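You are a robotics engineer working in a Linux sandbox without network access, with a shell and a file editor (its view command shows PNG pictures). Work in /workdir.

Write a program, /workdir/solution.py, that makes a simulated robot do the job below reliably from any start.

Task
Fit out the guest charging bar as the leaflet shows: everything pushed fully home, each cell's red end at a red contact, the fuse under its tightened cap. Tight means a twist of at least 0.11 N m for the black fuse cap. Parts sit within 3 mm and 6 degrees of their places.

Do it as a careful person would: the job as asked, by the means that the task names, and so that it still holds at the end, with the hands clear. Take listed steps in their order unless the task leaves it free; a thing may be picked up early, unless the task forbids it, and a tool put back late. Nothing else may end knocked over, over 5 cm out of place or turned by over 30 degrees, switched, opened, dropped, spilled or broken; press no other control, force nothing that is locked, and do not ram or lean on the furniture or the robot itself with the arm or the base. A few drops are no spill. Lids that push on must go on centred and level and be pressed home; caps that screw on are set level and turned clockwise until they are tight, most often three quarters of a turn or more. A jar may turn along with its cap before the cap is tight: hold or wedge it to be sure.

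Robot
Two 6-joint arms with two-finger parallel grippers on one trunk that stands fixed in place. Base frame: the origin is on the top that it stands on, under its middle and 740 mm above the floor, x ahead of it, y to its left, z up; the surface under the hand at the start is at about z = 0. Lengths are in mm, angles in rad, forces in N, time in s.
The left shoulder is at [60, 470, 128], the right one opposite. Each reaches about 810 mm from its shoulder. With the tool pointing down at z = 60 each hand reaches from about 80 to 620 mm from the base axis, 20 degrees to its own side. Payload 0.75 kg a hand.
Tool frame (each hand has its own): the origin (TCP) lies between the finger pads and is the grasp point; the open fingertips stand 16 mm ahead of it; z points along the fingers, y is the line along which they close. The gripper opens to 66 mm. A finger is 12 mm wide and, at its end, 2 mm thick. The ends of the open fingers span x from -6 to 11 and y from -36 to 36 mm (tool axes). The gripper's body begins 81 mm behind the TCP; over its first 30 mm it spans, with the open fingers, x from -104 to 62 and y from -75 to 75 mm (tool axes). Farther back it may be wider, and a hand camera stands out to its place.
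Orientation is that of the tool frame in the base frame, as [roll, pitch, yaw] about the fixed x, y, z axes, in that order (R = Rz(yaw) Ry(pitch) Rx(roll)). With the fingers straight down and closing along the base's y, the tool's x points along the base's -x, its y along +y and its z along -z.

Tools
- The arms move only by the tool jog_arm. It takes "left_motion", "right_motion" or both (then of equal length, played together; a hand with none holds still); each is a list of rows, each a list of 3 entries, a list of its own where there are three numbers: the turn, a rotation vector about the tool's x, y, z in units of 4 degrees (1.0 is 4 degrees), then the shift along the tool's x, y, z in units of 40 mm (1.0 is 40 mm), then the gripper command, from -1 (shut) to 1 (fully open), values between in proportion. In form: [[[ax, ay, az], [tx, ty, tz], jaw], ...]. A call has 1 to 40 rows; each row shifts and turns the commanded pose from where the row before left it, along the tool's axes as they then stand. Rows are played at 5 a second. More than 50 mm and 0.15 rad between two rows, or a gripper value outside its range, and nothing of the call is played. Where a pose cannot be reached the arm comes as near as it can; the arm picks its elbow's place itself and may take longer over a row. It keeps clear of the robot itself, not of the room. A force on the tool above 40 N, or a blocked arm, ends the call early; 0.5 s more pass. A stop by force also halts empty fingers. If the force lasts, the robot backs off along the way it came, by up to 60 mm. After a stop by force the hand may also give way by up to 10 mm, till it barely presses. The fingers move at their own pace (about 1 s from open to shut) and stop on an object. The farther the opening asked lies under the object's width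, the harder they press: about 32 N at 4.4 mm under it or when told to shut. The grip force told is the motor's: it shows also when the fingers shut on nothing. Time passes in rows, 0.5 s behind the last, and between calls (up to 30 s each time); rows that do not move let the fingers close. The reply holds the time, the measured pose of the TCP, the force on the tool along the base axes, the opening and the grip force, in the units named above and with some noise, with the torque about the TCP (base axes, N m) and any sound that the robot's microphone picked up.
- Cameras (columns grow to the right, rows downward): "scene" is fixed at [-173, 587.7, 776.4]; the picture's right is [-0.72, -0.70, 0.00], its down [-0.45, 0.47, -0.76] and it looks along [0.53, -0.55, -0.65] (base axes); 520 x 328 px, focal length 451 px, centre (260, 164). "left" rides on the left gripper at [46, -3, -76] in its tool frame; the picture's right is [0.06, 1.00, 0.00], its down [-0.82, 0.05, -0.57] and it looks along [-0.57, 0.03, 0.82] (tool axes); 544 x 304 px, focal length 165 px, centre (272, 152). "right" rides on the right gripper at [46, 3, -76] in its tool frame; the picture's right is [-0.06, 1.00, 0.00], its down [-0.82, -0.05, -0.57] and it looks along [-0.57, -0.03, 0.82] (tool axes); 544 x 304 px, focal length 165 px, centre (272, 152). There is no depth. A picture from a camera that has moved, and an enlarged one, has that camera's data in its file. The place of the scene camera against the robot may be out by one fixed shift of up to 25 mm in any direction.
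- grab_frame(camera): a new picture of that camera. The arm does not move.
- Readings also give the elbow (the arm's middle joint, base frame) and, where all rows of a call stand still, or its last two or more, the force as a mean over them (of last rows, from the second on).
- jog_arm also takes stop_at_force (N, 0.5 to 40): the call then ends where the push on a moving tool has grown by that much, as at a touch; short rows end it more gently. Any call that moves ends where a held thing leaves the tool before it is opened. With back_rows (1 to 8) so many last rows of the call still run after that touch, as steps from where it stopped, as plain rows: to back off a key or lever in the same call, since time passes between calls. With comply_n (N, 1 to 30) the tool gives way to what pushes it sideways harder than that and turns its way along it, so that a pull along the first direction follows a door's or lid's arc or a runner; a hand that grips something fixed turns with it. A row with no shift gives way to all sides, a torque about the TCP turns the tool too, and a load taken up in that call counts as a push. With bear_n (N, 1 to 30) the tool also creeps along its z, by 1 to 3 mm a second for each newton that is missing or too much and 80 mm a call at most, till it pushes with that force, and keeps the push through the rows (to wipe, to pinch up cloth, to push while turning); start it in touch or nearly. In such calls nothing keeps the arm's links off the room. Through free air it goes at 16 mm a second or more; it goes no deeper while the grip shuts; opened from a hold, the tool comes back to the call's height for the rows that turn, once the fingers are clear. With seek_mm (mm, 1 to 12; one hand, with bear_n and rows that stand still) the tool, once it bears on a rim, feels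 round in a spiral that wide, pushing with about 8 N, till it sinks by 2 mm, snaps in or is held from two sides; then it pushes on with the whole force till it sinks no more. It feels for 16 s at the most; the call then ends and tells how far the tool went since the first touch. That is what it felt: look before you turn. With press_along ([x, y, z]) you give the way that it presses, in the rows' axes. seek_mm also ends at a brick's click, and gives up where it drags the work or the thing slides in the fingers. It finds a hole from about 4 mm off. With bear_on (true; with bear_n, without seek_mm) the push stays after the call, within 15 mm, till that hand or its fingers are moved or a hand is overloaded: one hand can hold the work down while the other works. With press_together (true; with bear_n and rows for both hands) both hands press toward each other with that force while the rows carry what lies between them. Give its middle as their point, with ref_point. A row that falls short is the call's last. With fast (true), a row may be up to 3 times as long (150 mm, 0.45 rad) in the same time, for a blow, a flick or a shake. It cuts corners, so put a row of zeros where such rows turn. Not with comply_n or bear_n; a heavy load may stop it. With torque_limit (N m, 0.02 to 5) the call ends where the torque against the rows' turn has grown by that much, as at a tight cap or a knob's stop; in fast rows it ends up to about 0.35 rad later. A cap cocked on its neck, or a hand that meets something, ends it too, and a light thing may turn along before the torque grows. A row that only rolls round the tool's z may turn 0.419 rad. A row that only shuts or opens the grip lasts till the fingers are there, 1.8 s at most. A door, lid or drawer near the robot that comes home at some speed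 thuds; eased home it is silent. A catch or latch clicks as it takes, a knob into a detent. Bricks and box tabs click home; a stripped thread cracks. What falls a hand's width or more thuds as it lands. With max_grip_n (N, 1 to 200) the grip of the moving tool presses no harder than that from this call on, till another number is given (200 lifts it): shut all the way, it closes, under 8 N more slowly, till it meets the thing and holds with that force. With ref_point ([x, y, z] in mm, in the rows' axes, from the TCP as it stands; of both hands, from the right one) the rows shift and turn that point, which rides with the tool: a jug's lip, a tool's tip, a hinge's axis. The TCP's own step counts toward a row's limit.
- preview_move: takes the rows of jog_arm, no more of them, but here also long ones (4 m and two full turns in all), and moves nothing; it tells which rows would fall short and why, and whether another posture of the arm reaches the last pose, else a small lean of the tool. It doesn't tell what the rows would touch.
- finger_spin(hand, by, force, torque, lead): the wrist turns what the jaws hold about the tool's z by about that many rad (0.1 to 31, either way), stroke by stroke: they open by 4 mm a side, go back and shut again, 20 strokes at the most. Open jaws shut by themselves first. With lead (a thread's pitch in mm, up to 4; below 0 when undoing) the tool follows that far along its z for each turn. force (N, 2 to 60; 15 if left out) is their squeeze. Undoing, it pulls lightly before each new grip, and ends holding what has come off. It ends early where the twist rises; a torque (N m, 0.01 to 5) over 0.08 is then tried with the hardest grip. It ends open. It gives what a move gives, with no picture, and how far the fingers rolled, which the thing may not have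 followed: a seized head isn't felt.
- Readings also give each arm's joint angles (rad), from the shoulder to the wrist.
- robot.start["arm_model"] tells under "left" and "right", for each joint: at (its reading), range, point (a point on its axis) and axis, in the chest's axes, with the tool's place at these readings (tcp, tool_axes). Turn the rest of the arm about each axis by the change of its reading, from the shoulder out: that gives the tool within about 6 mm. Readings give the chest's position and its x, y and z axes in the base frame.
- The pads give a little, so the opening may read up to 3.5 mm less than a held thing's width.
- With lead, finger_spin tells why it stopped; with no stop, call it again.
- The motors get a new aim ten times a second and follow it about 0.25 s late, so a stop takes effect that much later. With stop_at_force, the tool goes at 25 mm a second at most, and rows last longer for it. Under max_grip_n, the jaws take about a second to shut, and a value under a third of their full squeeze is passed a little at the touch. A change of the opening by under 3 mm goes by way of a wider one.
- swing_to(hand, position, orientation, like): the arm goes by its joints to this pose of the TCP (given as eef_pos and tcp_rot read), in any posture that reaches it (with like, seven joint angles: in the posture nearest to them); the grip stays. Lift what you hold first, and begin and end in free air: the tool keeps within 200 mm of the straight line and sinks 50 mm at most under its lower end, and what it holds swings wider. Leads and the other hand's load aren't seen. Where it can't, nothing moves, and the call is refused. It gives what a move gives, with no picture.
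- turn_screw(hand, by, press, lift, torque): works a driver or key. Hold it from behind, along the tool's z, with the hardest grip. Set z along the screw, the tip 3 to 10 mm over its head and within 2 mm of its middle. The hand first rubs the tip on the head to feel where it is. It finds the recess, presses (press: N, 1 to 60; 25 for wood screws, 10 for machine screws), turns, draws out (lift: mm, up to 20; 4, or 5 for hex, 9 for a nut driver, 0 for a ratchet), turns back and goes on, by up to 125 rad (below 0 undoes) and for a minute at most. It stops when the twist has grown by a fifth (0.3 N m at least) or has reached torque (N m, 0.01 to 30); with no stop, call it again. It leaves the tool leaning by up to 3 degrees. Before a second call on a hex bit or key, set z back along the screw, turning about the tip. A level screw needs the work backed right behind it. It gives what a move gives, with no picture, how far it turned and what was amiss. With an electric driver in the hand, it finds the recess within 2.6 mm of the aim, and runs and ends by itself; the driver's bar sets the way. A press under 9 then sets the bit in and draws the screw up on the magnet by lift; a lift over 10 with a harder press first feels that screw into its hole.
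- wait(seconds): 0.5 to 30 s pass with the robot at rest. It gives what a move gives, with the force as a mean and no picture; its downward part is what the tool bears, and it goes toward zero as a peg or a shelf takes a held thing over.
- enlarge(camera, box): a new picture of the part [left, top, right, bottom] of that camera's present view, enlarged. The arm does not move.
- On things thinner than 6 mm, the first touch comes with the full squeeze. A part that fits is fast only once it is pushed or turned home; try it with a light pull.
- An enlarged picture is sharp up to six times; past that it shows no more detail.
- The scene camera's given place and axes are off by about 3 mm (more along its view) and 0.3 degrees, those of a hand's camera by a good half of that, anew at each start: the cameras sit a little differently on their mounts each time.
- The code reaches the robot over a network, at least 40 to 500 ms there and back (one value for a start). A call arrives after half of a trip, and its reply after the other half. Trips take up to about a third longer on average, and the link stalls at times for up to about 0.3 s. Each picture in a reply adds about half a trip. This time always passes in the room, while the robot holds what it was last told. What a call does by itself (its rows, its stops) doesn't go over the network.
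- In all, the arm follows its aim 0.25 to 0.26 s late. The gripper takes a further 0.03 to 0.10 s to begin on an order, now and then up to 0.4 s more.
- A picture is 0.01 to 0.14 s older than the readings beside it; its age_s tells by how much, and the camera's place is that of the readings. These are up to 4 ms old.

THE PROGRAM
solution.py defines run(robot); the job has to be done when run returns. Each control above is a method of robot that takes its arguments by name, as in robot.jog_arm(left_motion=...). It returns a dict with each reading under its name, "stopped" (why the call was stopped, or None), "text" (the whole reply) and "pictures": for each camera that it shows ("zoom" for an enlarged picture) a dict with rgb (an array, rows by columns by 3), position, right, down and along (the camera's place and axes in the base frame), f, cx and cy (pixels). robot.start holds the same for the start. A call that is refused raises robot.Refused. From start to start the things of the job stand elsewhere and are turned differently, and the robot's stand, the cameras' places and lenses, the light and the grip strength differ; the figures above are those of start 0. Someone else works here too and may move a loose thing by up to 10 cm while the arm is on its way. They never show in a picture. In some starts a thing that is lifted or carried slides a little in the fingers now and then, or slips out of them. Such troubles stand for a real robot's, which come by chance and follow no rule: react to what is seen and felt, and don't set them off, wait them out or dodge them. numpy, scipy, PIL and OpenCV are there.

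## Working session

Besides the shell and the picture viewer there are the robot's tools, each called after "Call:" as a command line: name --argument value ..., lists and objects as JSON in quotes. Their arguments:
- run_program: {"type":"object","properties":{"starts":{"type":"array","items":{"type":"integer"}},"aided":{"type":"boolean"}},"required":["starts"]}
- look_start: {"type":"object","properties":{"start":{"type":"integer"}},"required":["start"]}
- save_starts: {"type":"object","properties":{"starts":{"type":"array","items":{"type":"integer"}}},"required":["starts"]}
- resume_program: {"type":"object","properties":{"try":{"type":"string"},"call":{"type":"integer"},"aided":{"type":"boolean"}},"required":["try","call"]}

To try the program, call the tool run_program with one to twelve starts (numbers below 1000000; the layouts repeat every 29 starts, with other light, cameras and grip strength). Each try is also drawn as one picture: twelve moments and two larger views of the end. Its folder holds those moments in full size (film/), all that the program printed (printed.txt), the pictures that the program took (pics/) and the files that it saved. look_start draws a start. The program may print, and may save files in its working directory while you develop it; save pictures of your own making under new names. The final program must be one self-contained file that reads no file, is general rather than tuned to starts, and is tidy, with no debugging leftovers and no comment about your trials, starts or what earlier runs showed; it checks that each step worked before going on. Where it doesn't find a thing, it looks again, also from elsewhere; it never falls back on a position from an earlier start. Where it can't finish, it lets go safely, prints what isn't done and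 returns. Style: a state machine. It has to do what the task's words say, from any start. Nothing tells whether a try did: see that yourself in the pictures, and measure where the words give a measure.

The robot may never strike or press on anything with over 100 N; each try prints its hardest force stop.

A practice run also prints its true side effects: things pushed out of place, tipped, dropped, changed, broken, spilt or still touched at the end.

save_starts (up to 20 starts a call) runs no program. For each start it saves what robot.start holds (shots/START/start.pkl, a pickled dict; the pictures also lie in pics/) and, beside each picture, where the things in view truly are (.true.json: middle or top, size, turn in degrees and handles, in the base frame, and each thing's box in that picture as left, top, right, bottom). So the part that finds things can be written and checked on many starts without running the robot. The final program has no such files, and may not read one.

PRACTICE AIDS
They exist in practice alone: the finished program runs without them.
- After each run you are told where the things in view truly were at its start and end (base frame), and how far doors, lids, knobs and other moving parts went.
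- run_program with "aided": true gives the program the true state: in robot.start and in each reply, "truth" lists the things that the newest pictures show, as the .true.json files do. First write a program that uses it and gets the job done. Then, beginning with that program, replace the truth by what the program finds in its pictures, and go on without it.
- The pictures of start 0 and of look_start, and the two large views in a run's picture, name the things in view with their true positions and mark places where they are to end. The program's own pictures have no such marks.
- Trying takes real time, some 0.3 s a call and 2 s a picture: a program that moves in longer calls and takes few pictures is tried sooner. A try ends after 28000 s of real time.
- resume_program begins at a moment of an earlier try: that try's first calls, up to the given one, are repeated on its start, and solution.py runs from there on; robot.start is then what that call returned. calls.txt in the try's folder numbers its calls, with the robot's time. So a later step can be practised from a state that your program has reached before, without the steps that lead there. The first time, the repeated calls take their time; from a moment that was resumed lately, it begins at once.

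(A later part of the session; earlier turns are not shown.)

View /tmp/m.jpg

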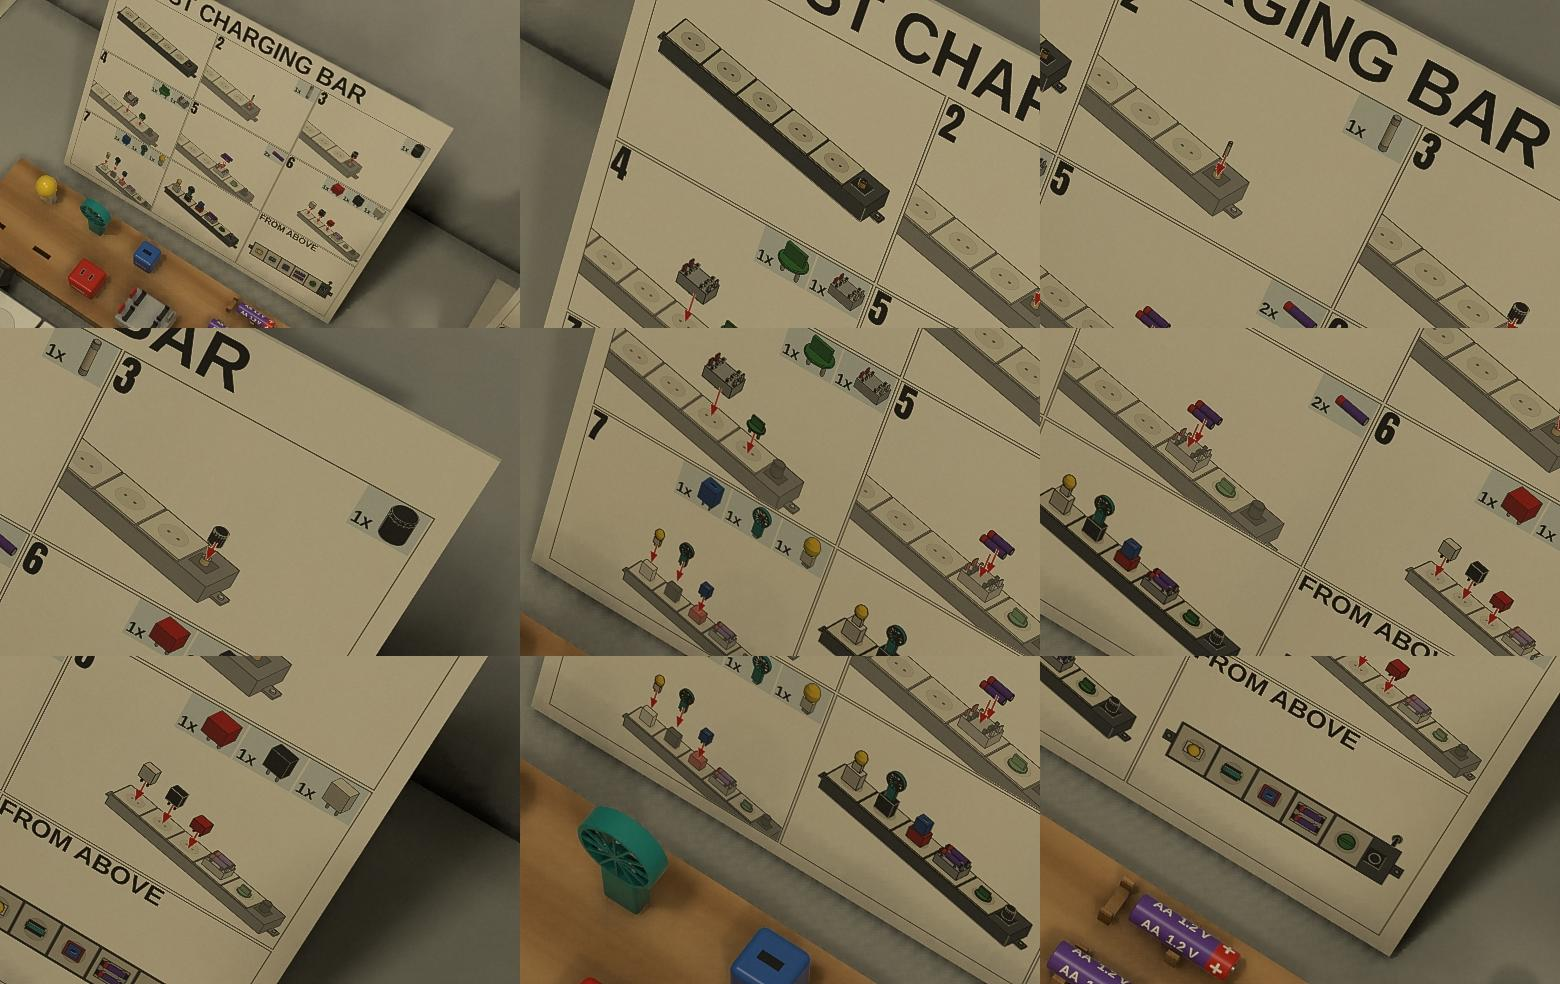

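View /workdir/runs/004_start1/film.png

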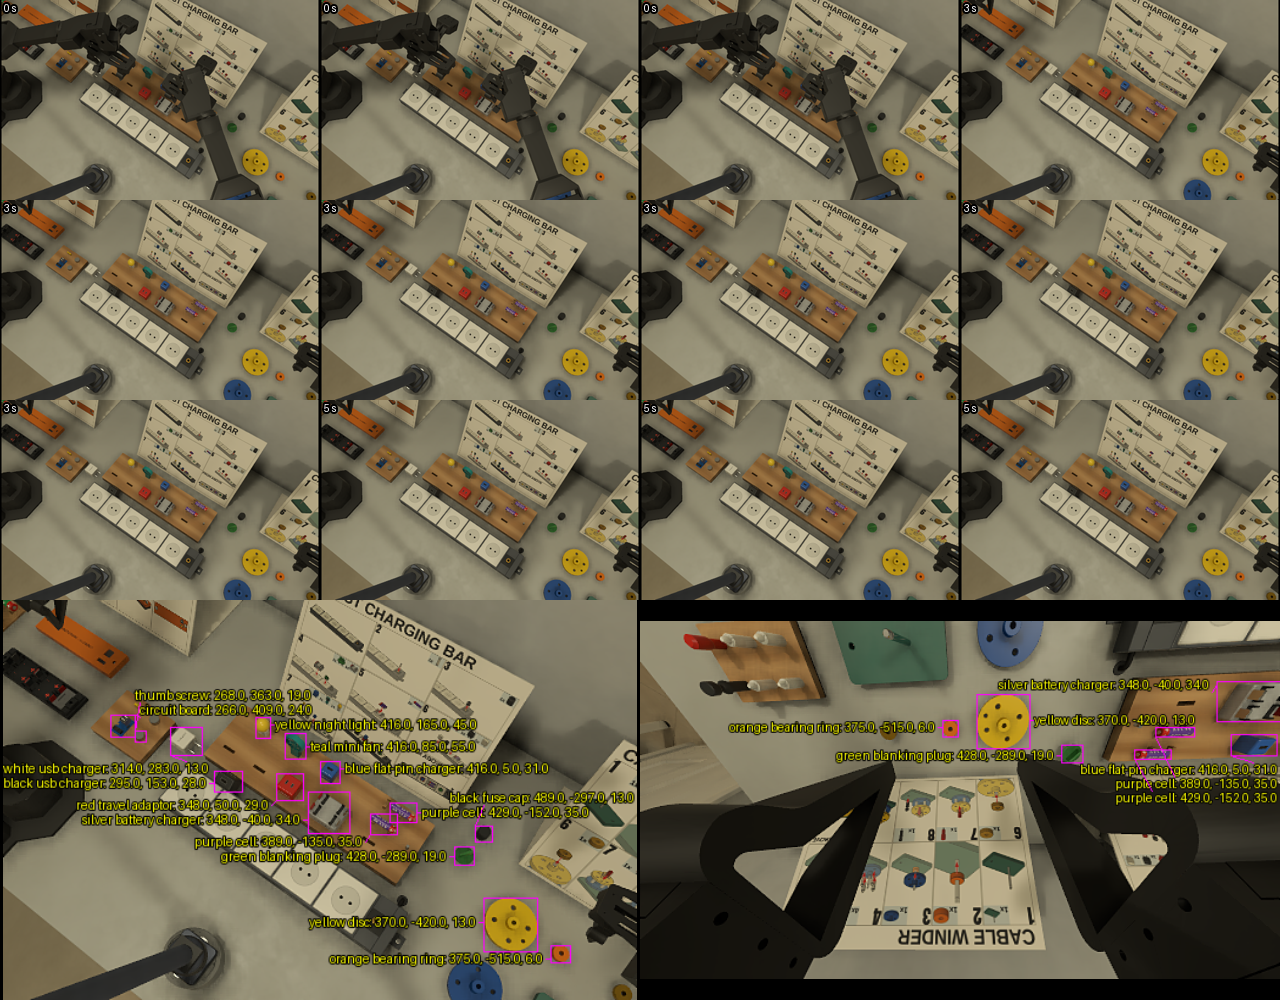

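```bash
cd /workdir; cat > tab.py <<'E'
import json,pickle,collections
T=collections.defaultdict(dict)
for s in range(29):
  for c in ('scene','left','right'):
    th=json.load(open(f'shots/{s}/pics/000_{c}.true.json'))['things']
    n=collections.Counter()
    for t in th:
        T[t['name']+str(n[t['name']])][s]=t; n[t['name']]+=1
for k,v in T.items():
    if any(w in k for w in ('orange','power','disc','thumb','circuit','yellow fuse')): continue
    print('==',k,next(iter(v.values()))['size'], set(kk for t in v.values() for kk in t))
    print('; '.join(f"{s}:{int(t['centre'][0])},{int(t['centre'][1])},{int(t['centre'][2])} y{int(t['yaw'])}"+(f" T{t['tilt']}" if t['tilt'] else '') for s,t in v.items()))
E
python3 tab.py
```

```text
== ceramic fuse0 [6.0, 6.0, 32.0] {'size', 'centre', 'box', 'foot_top_z', 'tilt', 'yaw', 'name'}
0:378,-245,20 y90; 2:378,-245,20 y90; 3:393,-164,20 y90; 4:378,-245,20 y90; 6:428,-195,20 y90; 8:378,-295,20 y90; 9:378,-245,20 y90; 10:428,-245,20 y90; 11:378,-195,20 y90; 12:378,-245,20 y90; 13:428,-295,20 y89; 17:428,-195,20 y90; 18:428,-295,20 y90; 19:428,-245,20 y90; 20:428,-95,20 y90; 21:428,-195,20 y90; 23:378,-245,20 y90; 24:378,-245,20 y90; 25:415,-193,20 y89; 28:428,-295,20 y90
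== white usb charger0 [38.0, 26.0, 59.0] {'size', 'centre', 'box', 'foot_top_z', 'tilt', 'yaw', 'name'}
0:295,-12,28 y90 T28; 1:314,283,13 y179 T90; 2:348,150,35 y90; 3:442,312,13 y-77 T90; 4:332,225,13 y-17 T90; 5:349,320,13 y-146 T90; 6:384,283,13 y-81 T90; 7:398,100,35 y90; 8:348,100,35 y90; 9:330,232,13 y101 T90; 10:356,228,13 y-110 T90; 11:389,292,13 y-87 T90; 12:386,235,13 y-95 T90; 13:574,153,13 y-48 T90; 14:295,40,28 y90 T28; 15:347,59,32 y-67 T14; 16:398,200,35 y90; 17:525,231,13 y16 T90; 18:431,214,13 y-156 T90; 19:432,250,13 y-177 T90; 20:456,380,13 y131 T90; 21:345,164,28 y-90 T28; 22:345,225,28 y90 T28; 23:272,226,13 y69 T90; 24:496,236,13 y-168 T90; 25:396,202,35 y89; 26:448,331,13 y18 T90; 27:464,381,13 y59 T90; 28:458,176,13 y64 T90
== black usb charger0 [38.0, 26.0, 59.0] {'size', 'centre', 'box', 'foot_top_z', 'tilt', 'yaw', 'name'}
0:266,238,19 y64 T90; 1:295,153,28 y-90 T28; 2:403,236,13 y-15 T90; 3:299,189,20 y-92 T49; 4:348,75,35 y90; 5:469,344,13 y31 T90; 6:347,28,31 y-111 T15; 7:344,-210,25 y90 T36; 8:297,194,13 y-2 T90; 9:465,221,13 y-110 T90; 10:349,117,34 y27 T1; 11:348,125,35 y90; 12:198,229,13 y-162 T90; 13:346,-13,27 y90 T29; 14:299,114,34 y44 T4; 15:398,125,35 y90; 16:406,296,13 y156 T90; 17:347,86,34 y8 T3; 18:344,136,25 y-90 T36; 19:549,205,13 y58 T90; 20:348,289,29 y90 T11; 21:548,247,13 y-89 T90; 22:518,145,21 y-90 T46; 23:433,253,13 y-77 T90; 24:298,95,32 y120 T10; 25:394,127,35 y89; 26:346,282,29 y95 T7; 27:435,310,13 y-110 T90; 28:345,90,28 y90 T28
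== red travel adaptor0 [38.0, 36.0, 47.0] {'size', 'centre', 'box', 'foot_top_z', 'tilt', 'yaw', 'name'}
0:348,0,29 y90; 1:348,50,29 y90; 2:302,14,28 y-123 T2; 3:362,81,29 y90; 4:348,0,29 y90; 5:414,80,29 y89; 6:458,282,18 y-7 T90; 7:350,-55,25 y-90 T22; 8:348,-50,29 y90; 9:348,0,29 y90; 10:398,0,29 y90; 11:348,50,29 y90; 12:348,0,29 y90; 13:402,175,24 y98; 14:348,0,29 y90; 15:480,267,24 y-160; 16:398,50,29 y90; 17:461,278,24 y-11; 18:351,32,27 y-109 T8; 19:398,0,29 y90; 20:398,150,29 y90; 21:428,314,24 y171; 22:398,100,29 y90; 23:348,0,29 y90; 24:348,0,29 y90; 25:392,52,29 y89; 26:398,100,29 y90; 27:350,282,25 y-91 T22; 28:398,-50,29 y90
== silver battery charger0 [62.0, 50.0, 57.0] {'size', 'centre', 'box', 'foot_top_z', 'tilt', 'yaw', 'name'}
0:348,-90,34 y90; 1:348,-40,34 y90; 2:333,-309,23 y-87 T39; 3:362,-9,34 y90; 4:348,-90,34 y90; 5:412,-10,34 y89; 6:398,-40,34 y90; 7:379,-406,29 y-168; 8:348,-140,34 y90; 9:348,-90,34 y90; 10:398,-90,34 y90; 11:348,-40,34 y90; 12:348,-90,34 y90; 13:399,-140,34 y89; 14:348,-90,34 y90; 15:398,-40,34 y90; 16:398,-40,34 y90; 17:398,-40,34 y90; 18:398,-140,34 y90; 19:398,-90,34 y90; 20:398,60,34 y90; 21:398,-40,34 y90; 22:464,337,29 y117; 23:348,-90,34 y90; 24:348,-90,34 y90; 25:389,-38,34 y89; 26:398,10,34 y90; 27:398,10,34 y90; 28:355,-214,33 y97 T4
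== green blanking plug0 [36.0, 36.0, 38.0] {'size', 'centre', 'box', 'foot_top_z', 'tilt', 'yaw', 'name'}
0:294,88,14 y-89 T49; 1:428,-289,19 y-39; 2:451,-334,19 y-118; 3:155,-149,19 y-49; 4:426,-348,19 y-29; 5:409,-100,24 y89; 7:468,-377,19 y109; 8:294,-289,21 y160 T15; 9:382,-344,19 y19; 10:228,-360,19 y-123; 11:383,-316,19 y-55; 12:294,-181,14 y-87 T49; 13:572,-395,19 y108; 14:442,-330,19 y26; 15:345,-146,21 y-172 T12; 16:500,-260,19 y-165; 17:398,-130,24 y90; 18:436,-420,19 y-161; 19:398,-180,24 y90; 20:353,-209,19 y168; 21:391,-310,19 y71; 22:342,-58,14 y-90 T49; 23:294,-185,14 y93 T49; 24:457,-353,19 y130; 25:498,-314,19 y131; 26:480,-217,19 y167; 28:344,-301,15 y96 T59
== yellow night light0 [28.0, 28.0, 59.0] {'size', 'centre', 'box', 'foot_top_z', 'tilt', 'yaw', 'name'}
0:291,-134,30 y-39; 1:416,165,45 y90; 2:465,192,30 y-53; 3:352,311,30 y107; 4:426,196,30 y31; 5:348,180,12 y-15 T86; 6:341,103,30 y-8; 7:344,-143,11 y171 T76; 8:290,40,30 y34; 9:296,-8,26 y-92 T37; 10:428,245,30 y-135; 11:297,228,30 y128; 12:291,175,30 y19; 13:469,64,45 y89; 14:430,218,11 y21 T76; 15:395,271,30 y-105; 16:338,-62,30 y-169; 17:522,174,24 y179 T48; 18:499,186,11 y-174 T82; 19:339,35,30 y132; 20:466,265,45 y90; 21:347,286,30 y144; 22:376,335,30 y-129; 23:292,-122,11 y-167 T76; 24:468,19,12 y25 T86; 25:359,280,30 y-130; 26:340,90,30 y-116; 27:466,215,45 y90; 28:352,150,30 y65
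== teal mini fan0 [42.0, 12.0, 79.0] {'size', 'centre', 'box', 'foot_top_z', 'tilt', 'yaw', 'name'}
0:416,35,55 y90; 1:416,85,55 y90; 2:416,35,55 y90; 3:430,116,55 y90; 4:416,35,55 y90; 5:482,114,55 y89; 6:466,85,55 y90; 7:466,-15,55 y90; 8:416,-15,55 y90; 9:416,35,55 y90; 10:466,35,55 y90; 11:416,85,55 y90; 12:416,35,55 y90; 13:469,-16,55 y89; 14:416,35,55 y90; 15:466,85,55 y90; 16:466,85,55 y90; 17:466,85,55 y90; 18:466,-15,55 y90; 19:466,35,55 y90; 20:466,185,55 y90; 21:466,85,55 y90; 22:466,135,55 y90; 23:416,35,55 y90; 24:416,35,55 y90; 25:461,86,55 y89; 26:466,135,55 y90; 27:466,135,55 y90; 28:466,-15,55 y90
== blue flat-pin charger0 [28.0, 28.0, 46.0] {'size', 'centre', 'box', 'foot_top_z', 'tilt', 'yaw', 'name'}
0:293,-250,23 y-178; 1:416,5,31 y90; 2:297,83,25 y-90 T27; 3:291,251,23 y-86; 4:297,173,29 y30 T11; 5:481,34,31 y89; 6:347,-123,25 y-90 T27; 7:466,-95,31 y90; 8:416,-95,31 y90; 9:468,-49,20 y179 T52; 10:508,200,23 y-88; 11:416,5,31 y90; 12:292,9,23 y84; 13:488,-361,14 y166 T90; 14:373,255,23 y106; 15:466,5,31 y90; 16:518,98,21 y-180 T48; 17:515,-43,17 y90 T49; 18:347,-295,25 y-90 T27; 19:497,-351,23 y100; 20:466,105,31 y90; 21:546,-290,23 y-101; 22:348,-164,28 y31 T13; 23:465,90,17 y90 T50; 24:416,-45,31 y90; 25:409,-253,23 y167; 26:466,55,31 y90; 27:348,127,28 y57 T14; 28:466,-95,31 y90
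== purple cell0 [50.0, 14.0, 15.0] {'size', 'centre', 'box', 'foot_top_z', 'tilt', 'yaw', 'name'}
0:389,-185,35 y-90 T4; 1:389,-135,35 y-90 T4; 2:395,-226,33 y-76 T81; 3:404,-104,35 y-90 T4; 4:389,-185,35 y-90 T4; 5:451,-106,35 y-91 T4; 6:439,-135,35 y-90 T4; 7:458,-276,31 y-98 T142; 8:390,-235,35 y-90 T4; 9:390,-185,35 y-90 T4; 10:440,-185,35 y-90 T4; 11:390,-135,35 y-90 T4; 12:389,-185,35 y-90 T4; 13:440,-235,35 y-91 T4; 14:390,-185,35 y-90 T4; 15:440,-154,35 y83 T21; 16:440,-135,35 y-90 T4; 17:439,-135,35 y-90 T4; 18:440,-235,35 y-90 T4; 19:440,-185,35 y-90 T4; 20:439,-35,35 y-90 T4; 21:439,-135,35 y-90 T4; 22:440,-85,35 y-90 T4; 23:389,-185,35 y-90 T4; 24:389,-185,35 y-90 T4; 25:428,-134,35 y-91 T4; 26:440,-85,35 y-90 T4; 27:440,-85,35 y-90 T4; 28:439,-235,35 y-90 T4
== purple cell1 [50.0, 14.0, 15.0] {'size', 'centre', 'box', 'foot_top_z', 'tilt', 'yaw', 'name'}
0:427,-185,35 y90 T4; 1:429,-152,35 y-90 T78; 2:460,-185,7 y89 T178; 3:442,-104,35 y90 T4; 4:427,-185,35 y90 T4; 5:489,-124,35 y97 T11; 6:478,-173,33 y-90 T13; 7:478,-235,35 y90 T4; 8:428,-235,35 y90 T4; 9:428,-185,35 y90 T4; 10:478,-185,35 y90 T4; 11:428,-135,35 y90 T4; 12:427,-185,35 y90 T4; 13:478,-236,35 y89 T4; 14:428,-185,35 y90 T4; 15:477,-135,35 y90 T4; 16:478,-135,35 y90 T4; 17:477,-135,35 y90 T4; 18:478,-235,35 y90 T4; 19:478,-185,35 y90 T4; 20:477,-35,35 y90 T4; 21:477,-135,35 y90 T4; 22:478,-85,35 y90 T4; 23:427,-185,35 y90 T4; 24:427,-185,35 y90 T4; 25:466,-135,35 y89 T4; 26:478,-85,35 y90 T4; 27:478,-85,35 y90 T4; 28:477,-235,35 y90 T4
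== black fuse cap0 [24.0, 24.0, 26.0] {'size', 'centre', 'box', 'foot_top_z', 'tilt', 'yaw', 'name'}
0:319,-377,13 y-1; 1:489,-297,13 y14; 2:387,-333,13 y165; 3:347,-267,13 y-6; 4:313,-373,13 y123; 5:403,-280,13 y-67; 6:388,-321,13 y74; 7:570,-384,13 y17; 8:438,-408,13 y35; 9:464,-396,13 y8; 10:540,-308,13 y177; 11:395,-248,13 y-5; 12:397,-301,13 y173; 14:334,-314,13 y-34; 15:353,-326,13 y16; 16:287,-328,13 y39; 17:447,-273,13 y39; 18:376,-415,13 y-11; 19:410,-375,13 y-75; 20:443,-181,13 y74; 21:331,-319,13 y-65; 22:462,-223,13 y142; 23:162,-311,13 y35; 24:266,-361,13 y144; 25:314,-286,13 y-35; 26:412,-256,13 y-26; 27:581,-216,13 y69; 28:498,-384,13 y20
== small parts block0 [132.0, 110.0, 20.0] {'size', 'centre', 'box', 'foot_top_z', 'tilt', 'yaw', 'name'}
0:280,345,10 y-90; 13:330,295,10 y-90; 15:330,395,10 y-90; 28:330,295,10 y-90
== plug block0 [450.0, 136.0, 35.0] {'size', 'centre', 'box', 'foot_top_z', 'tilt', 'yaw', 'name'}
1:378,10,18 y-90; 2:378,-40,18 y-90; 3:392,41,18 y-90; 4:378,-40,18 y-90; 5:443,40,18 y-91; 6:428,10,18 y-90; 7:428,-90,18 y-90; 8:378,-90,18 y-90; 9:378,-40,18 y-90; 10:428,-40,18 y-90; 11:378,10,18 y-90; 12:378,-40,18 y-90; 13:430,-90,18 y-91; 14:378,-40,18 y-90; 15:428,10,18 y-90; 16:428,10,18 y-90; 17:428,10,18 y-90; 18:428,-90,18 y-90; 19:428,-40,18 y-90; 20:428,110,18 y-90; 21:428,10,18 y-90; 22:428,60,18 y-90; 23:378,-40,18 y-90; 24:378,-40,18 y-90; 25:421,12,18 y-91; 26:428,60,18 y-90; 27:428,60,18 y-90; 28:428,-90,18 y-90
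== charging bar leaflet0 [420.0, 193.0, 265.0] {'size', 'centre', 'box', 'foot_top_z', 'tilt', 'yaw', 'name'}
1:578,-19,133 y-89; 2:566,-57,133 y-91; 3:578,11,133 y-91; 4:579,-60,133 y-90; 5:630,45,133 y-89; 6:616,-4,133 y-92; 8:574,-141,133 y-88; 9:581,-74,133 y-90; 10:617,-48,133 y-88; 11:563,30,133 y-90; 12:567,-57,133 y-92; 15:619,-77,133 y-88; 16:629,-10,133 y-90; 17:629,-10,133 y-90; 18:610,-128,133 y-90; 19:623,-66,133 y-88; 20:616,90,133 y-91; 21:629,-10,133 y-90; 22:629,40,133 y-90; 23:579,-60,133 y-90; 24:579,-60,133 y-90; 25:623,-11,133 y-92; 26:628,9,133 y-90; 27:623,55,133 y-91
```

```bash
cd /workdir; head -30 runs/004_start1/printed.txt | cut -c1-300; cat runs/004_start1/calls.txt | cut -c1-200 | head -5
cat > solution.py <<'E'
import numpy as np, time, os, pickle
from scipy.spatial.transform import Rotation as Ro
np.set_printoptions(precision=2,suppress=True,linewidth=200)
def run(robot):
    t0=time.time()
    print('cpu',os.cpu_count(),time.ctime())
    st={'r':robot.start}
    def pose(h):
        r=st['r']; return np.array(r[h+'_eef_pos']),Ro.from_euler('xyz',r[h+'_tcp_rot']).as_matrix()
    cmd={h:pose(h) for h in('left','right')}
    def go(h,p,R,jaw=1,hold=0,**kw):
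        p0,R0=cmd[h]; p=np.array(p,float)
        rv=Ro.from_matrix(R0.T@R).as_rotvec()
        n=max(1,int(np.ceil(max(np.linalg.norm(p-p0)/30,np.linalg.norm(rv)/0.12))))
        rows=[];Rc=R0
        for i in range(n):
            rows.append([list(rv/n/np.radians(4)),list(Rc.T@(p-p0)/n/40),jaw]); Rc=Rc@Ro.from_rotvec(rv/n).as_matrix()
        rows+=[[[0,0,0],[0,0,0],jaw]]*hold
        t=time.time()
        r=st['r']=robot.jog_arm(**{h+'_motion':rows},**kw); cmd[h]=(p,R)
        pm,Rm=pose(h)
        print(f"{r['clock']:.1f} rt{time.time()-t:.2f} n{len(rows)}",h[0],p,'err',pm-p,np.degrees(Ro.from_matrix(Rm@R.T).as_rotvec()),'F',r[h+'_force'],r['stopped'])
        return r
    D=np.diag([-1.,1,-1])
    go('left',[300,400,250],D)
    go('right',[300,-100,200],D)
    go('right',[300,-100,200],D)
    go('right',[300,-100,200],D,hold=10)
    for ax in range(3):
        for d in (1,2,3,4,6,8,7,6,5,4,2,0):
            p=np.array([300,-100,200.]);p[ax]+=d
            go('right',p,D)
    for i in range(3):
        t=time.time(); r=robot.enlarge(camera='right',box=[180,0,364,103]); print('pic',time.time()-t,r['clock'])
    t=time.time(); r=robot.grab_frame(camera='right'); print('pic',time.time()-t,r.keys(),r['text'])
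    print('total',time.time()-t0,time.ctime())
E
```

```text
clock: 2.4
left_eef_pos: [280.4, 453.4, 320.4]
left_tcp_rot: [-3.135, -0.009, 3.138]
left_force: [8.0, -0.6, 4.3]
left_ft_torque: [-0.03, -0.38, 0.04]
left_gripper_width: 66.1
left_grip_force: 0.1
left_joint angles: [0.07, -0.403, 0.0, 1.66, 0.007, 1.894, 0.068]
left_elbow: [-3.2, 474.0, 427.1]
right_eef_pos: [329.1, -489.3, 296.6]
right_tcp_rot: [3.131, -0.026, -3.137]
right_force: [2.2, 0.9, -5.5]
right_ft_torque: [-0.04, -0.31, -0.03]
right_gripper_width: 66.1
right_grip_force: 0.0
right_joint angles: [-0.077, -0.255, 0.0, 1.614, 0.009, 1.81, -0.08]
right_elbow: [42.1, -469.1, 433.0]
left joints allow a turn about the tool's z of: [2.967, -2.967]
right joints allow a turn about the tool's z of: [3.142, -2.967]
chest position: [0.0, 0.1, 128.0]
chest axes: [[1.0, 0.0, 0.0], [0.0, 1.0, 0.0], [0.0, 0.0, 1.0]]
1.82 times; it has an f, cx and cy of its own {'position': array([  46.6, -233.2,  995.4]), 'right': array([ 0.5767, -0.8169,  0.    ]), 'down': array([-0.761 , -0.5372, -0.3638]), 'along': array([ 0.2972,  0.2098, -0.9315]), 'f': 821.1, 'cx': 132.4, 'cy': 298.8, 'age_s': 0.045, 'rgb': (328, 520, 3)
5.20 times; it has an f, cx and cy of its own {'position': array([  46.6, -233.2,  995.4]), 'right': array([ 0.5767, -0.8169,  0.    ]), 'down': array([-0.761 , -0.5372, -0.3638]), 'along': array([ 0.2972,  0.2098, -0.9315]), 'f': 2343.0, 'cx': 182.0, 'cy': 852.8, 'age_s': 0.048, 'rgb': (328, 520, 3
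5.20 times; it has an f, cx and cy of its own {'position': array([  46.6, -233.2,  995.4]), 'right': array([ 0.5767, -0.8169,  0.    ]), 'down': array([-0.761 , -0.5372, -0.3638]), 'along': array([ 0.2972,  0.2098, -0.9315]), 'f': 2343.0, 'cx': -156.0, 'cy': 723.0, 'age_s': 0.051, 'rgb': (328, 520, 
5.20 times; it has an f, cx and cy of its own {'position': array([  46.6, -233.2,  995.4]), 'right': array([ 0.5767, -0.8169,  0.    ]), 'down': array([-0.761 , -0.5372, -0.3638]), 'along': array([ 0.2972,  0.2098, -0.9315]), 'f': 2343.0, 'cx': -416.0, 'cy': 619.0, 'age_s': 0.021, 'rgb': (328, 520, 
5.20 times; it has an f, cx and cy of its own {'position': array([  46.6, -233.2,  995.4]), 'right': array([ 0.5767, -0.8169,  0.    ]), 'down': array([-0.761 , -0.5372, -0.3638]), 'along': array([ 0.2972,  0.2098, -0.9315]), 'f': 2343.0, 'cx': 208.0, 'cy': 619.0, 'age_s': 0.044, 'rgb': (328, 520, 3
5.20 times; it has an f, cx and cy of its own {'position': array([  46.6, -233.2,  995.4]), 'right': array([ 0.5767, -0.8169,  0.    ]), 'down': array([-0.761 , -0.5372, -0.3638]), 'along': array([ 0.2972,  0.2098, -0.9315]), 'f': 2343.0, 'cx': -104.0, 'cy': 489.0, 'age_s': 0.051, 'rgb': (328, 520, 
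5.20 times; it has an f, cx and cy of its own {'position': array([  46.6, -233.2,  995.4]), 'right': array([ 0.5767, -0.8169,  0.    ]), 'down': array([-0.761 , -0.5372, -0.3638]), 'along': array([ 0.2972,  0.2098, -0.9315]), 'f': 2343.0, 'cx': -364.0, 'cy': 385.0, 'age_s': 0.044, 'rgb': (328, 520, 
5.20 times; it has an f, cx and cy of its own {'position': array([  46.6, -233.2,  995.4]), 'right': array([ 0.5767, -0.8169,  0.    ]), 'down': array([-0.761 , -0.5372, -0.3638]), 'along': array([ 0.2972,  0.2098, -0.9315]), 'f': 2343.0, 'cx': 208.0, 'cy': 437.0, 'age_s': 0.037, 'rgb': (328, 520, 3
5.20 times; it has an f, cx and cy of its own {'position': array([  46.6, -233.2,  995.4]), 'right': array([ 0.5767, -0.8169,  0.    ]), 'down': array([-0.761 , -0.5372, -0.3638]), 'along': array([ 0.2972,  0.2098, -0.9315]), 'f': 2343.0, 'cx': -208.0, 'cy': 229.0, 'age_s': 0.041, 'rgb': (328, 520, 
1 2.4 s jog_arm
2 2.5 s grab_frame
3 2.7 s enlarge
4 2.8 s enlarge
5 3.0 s enlarge
```

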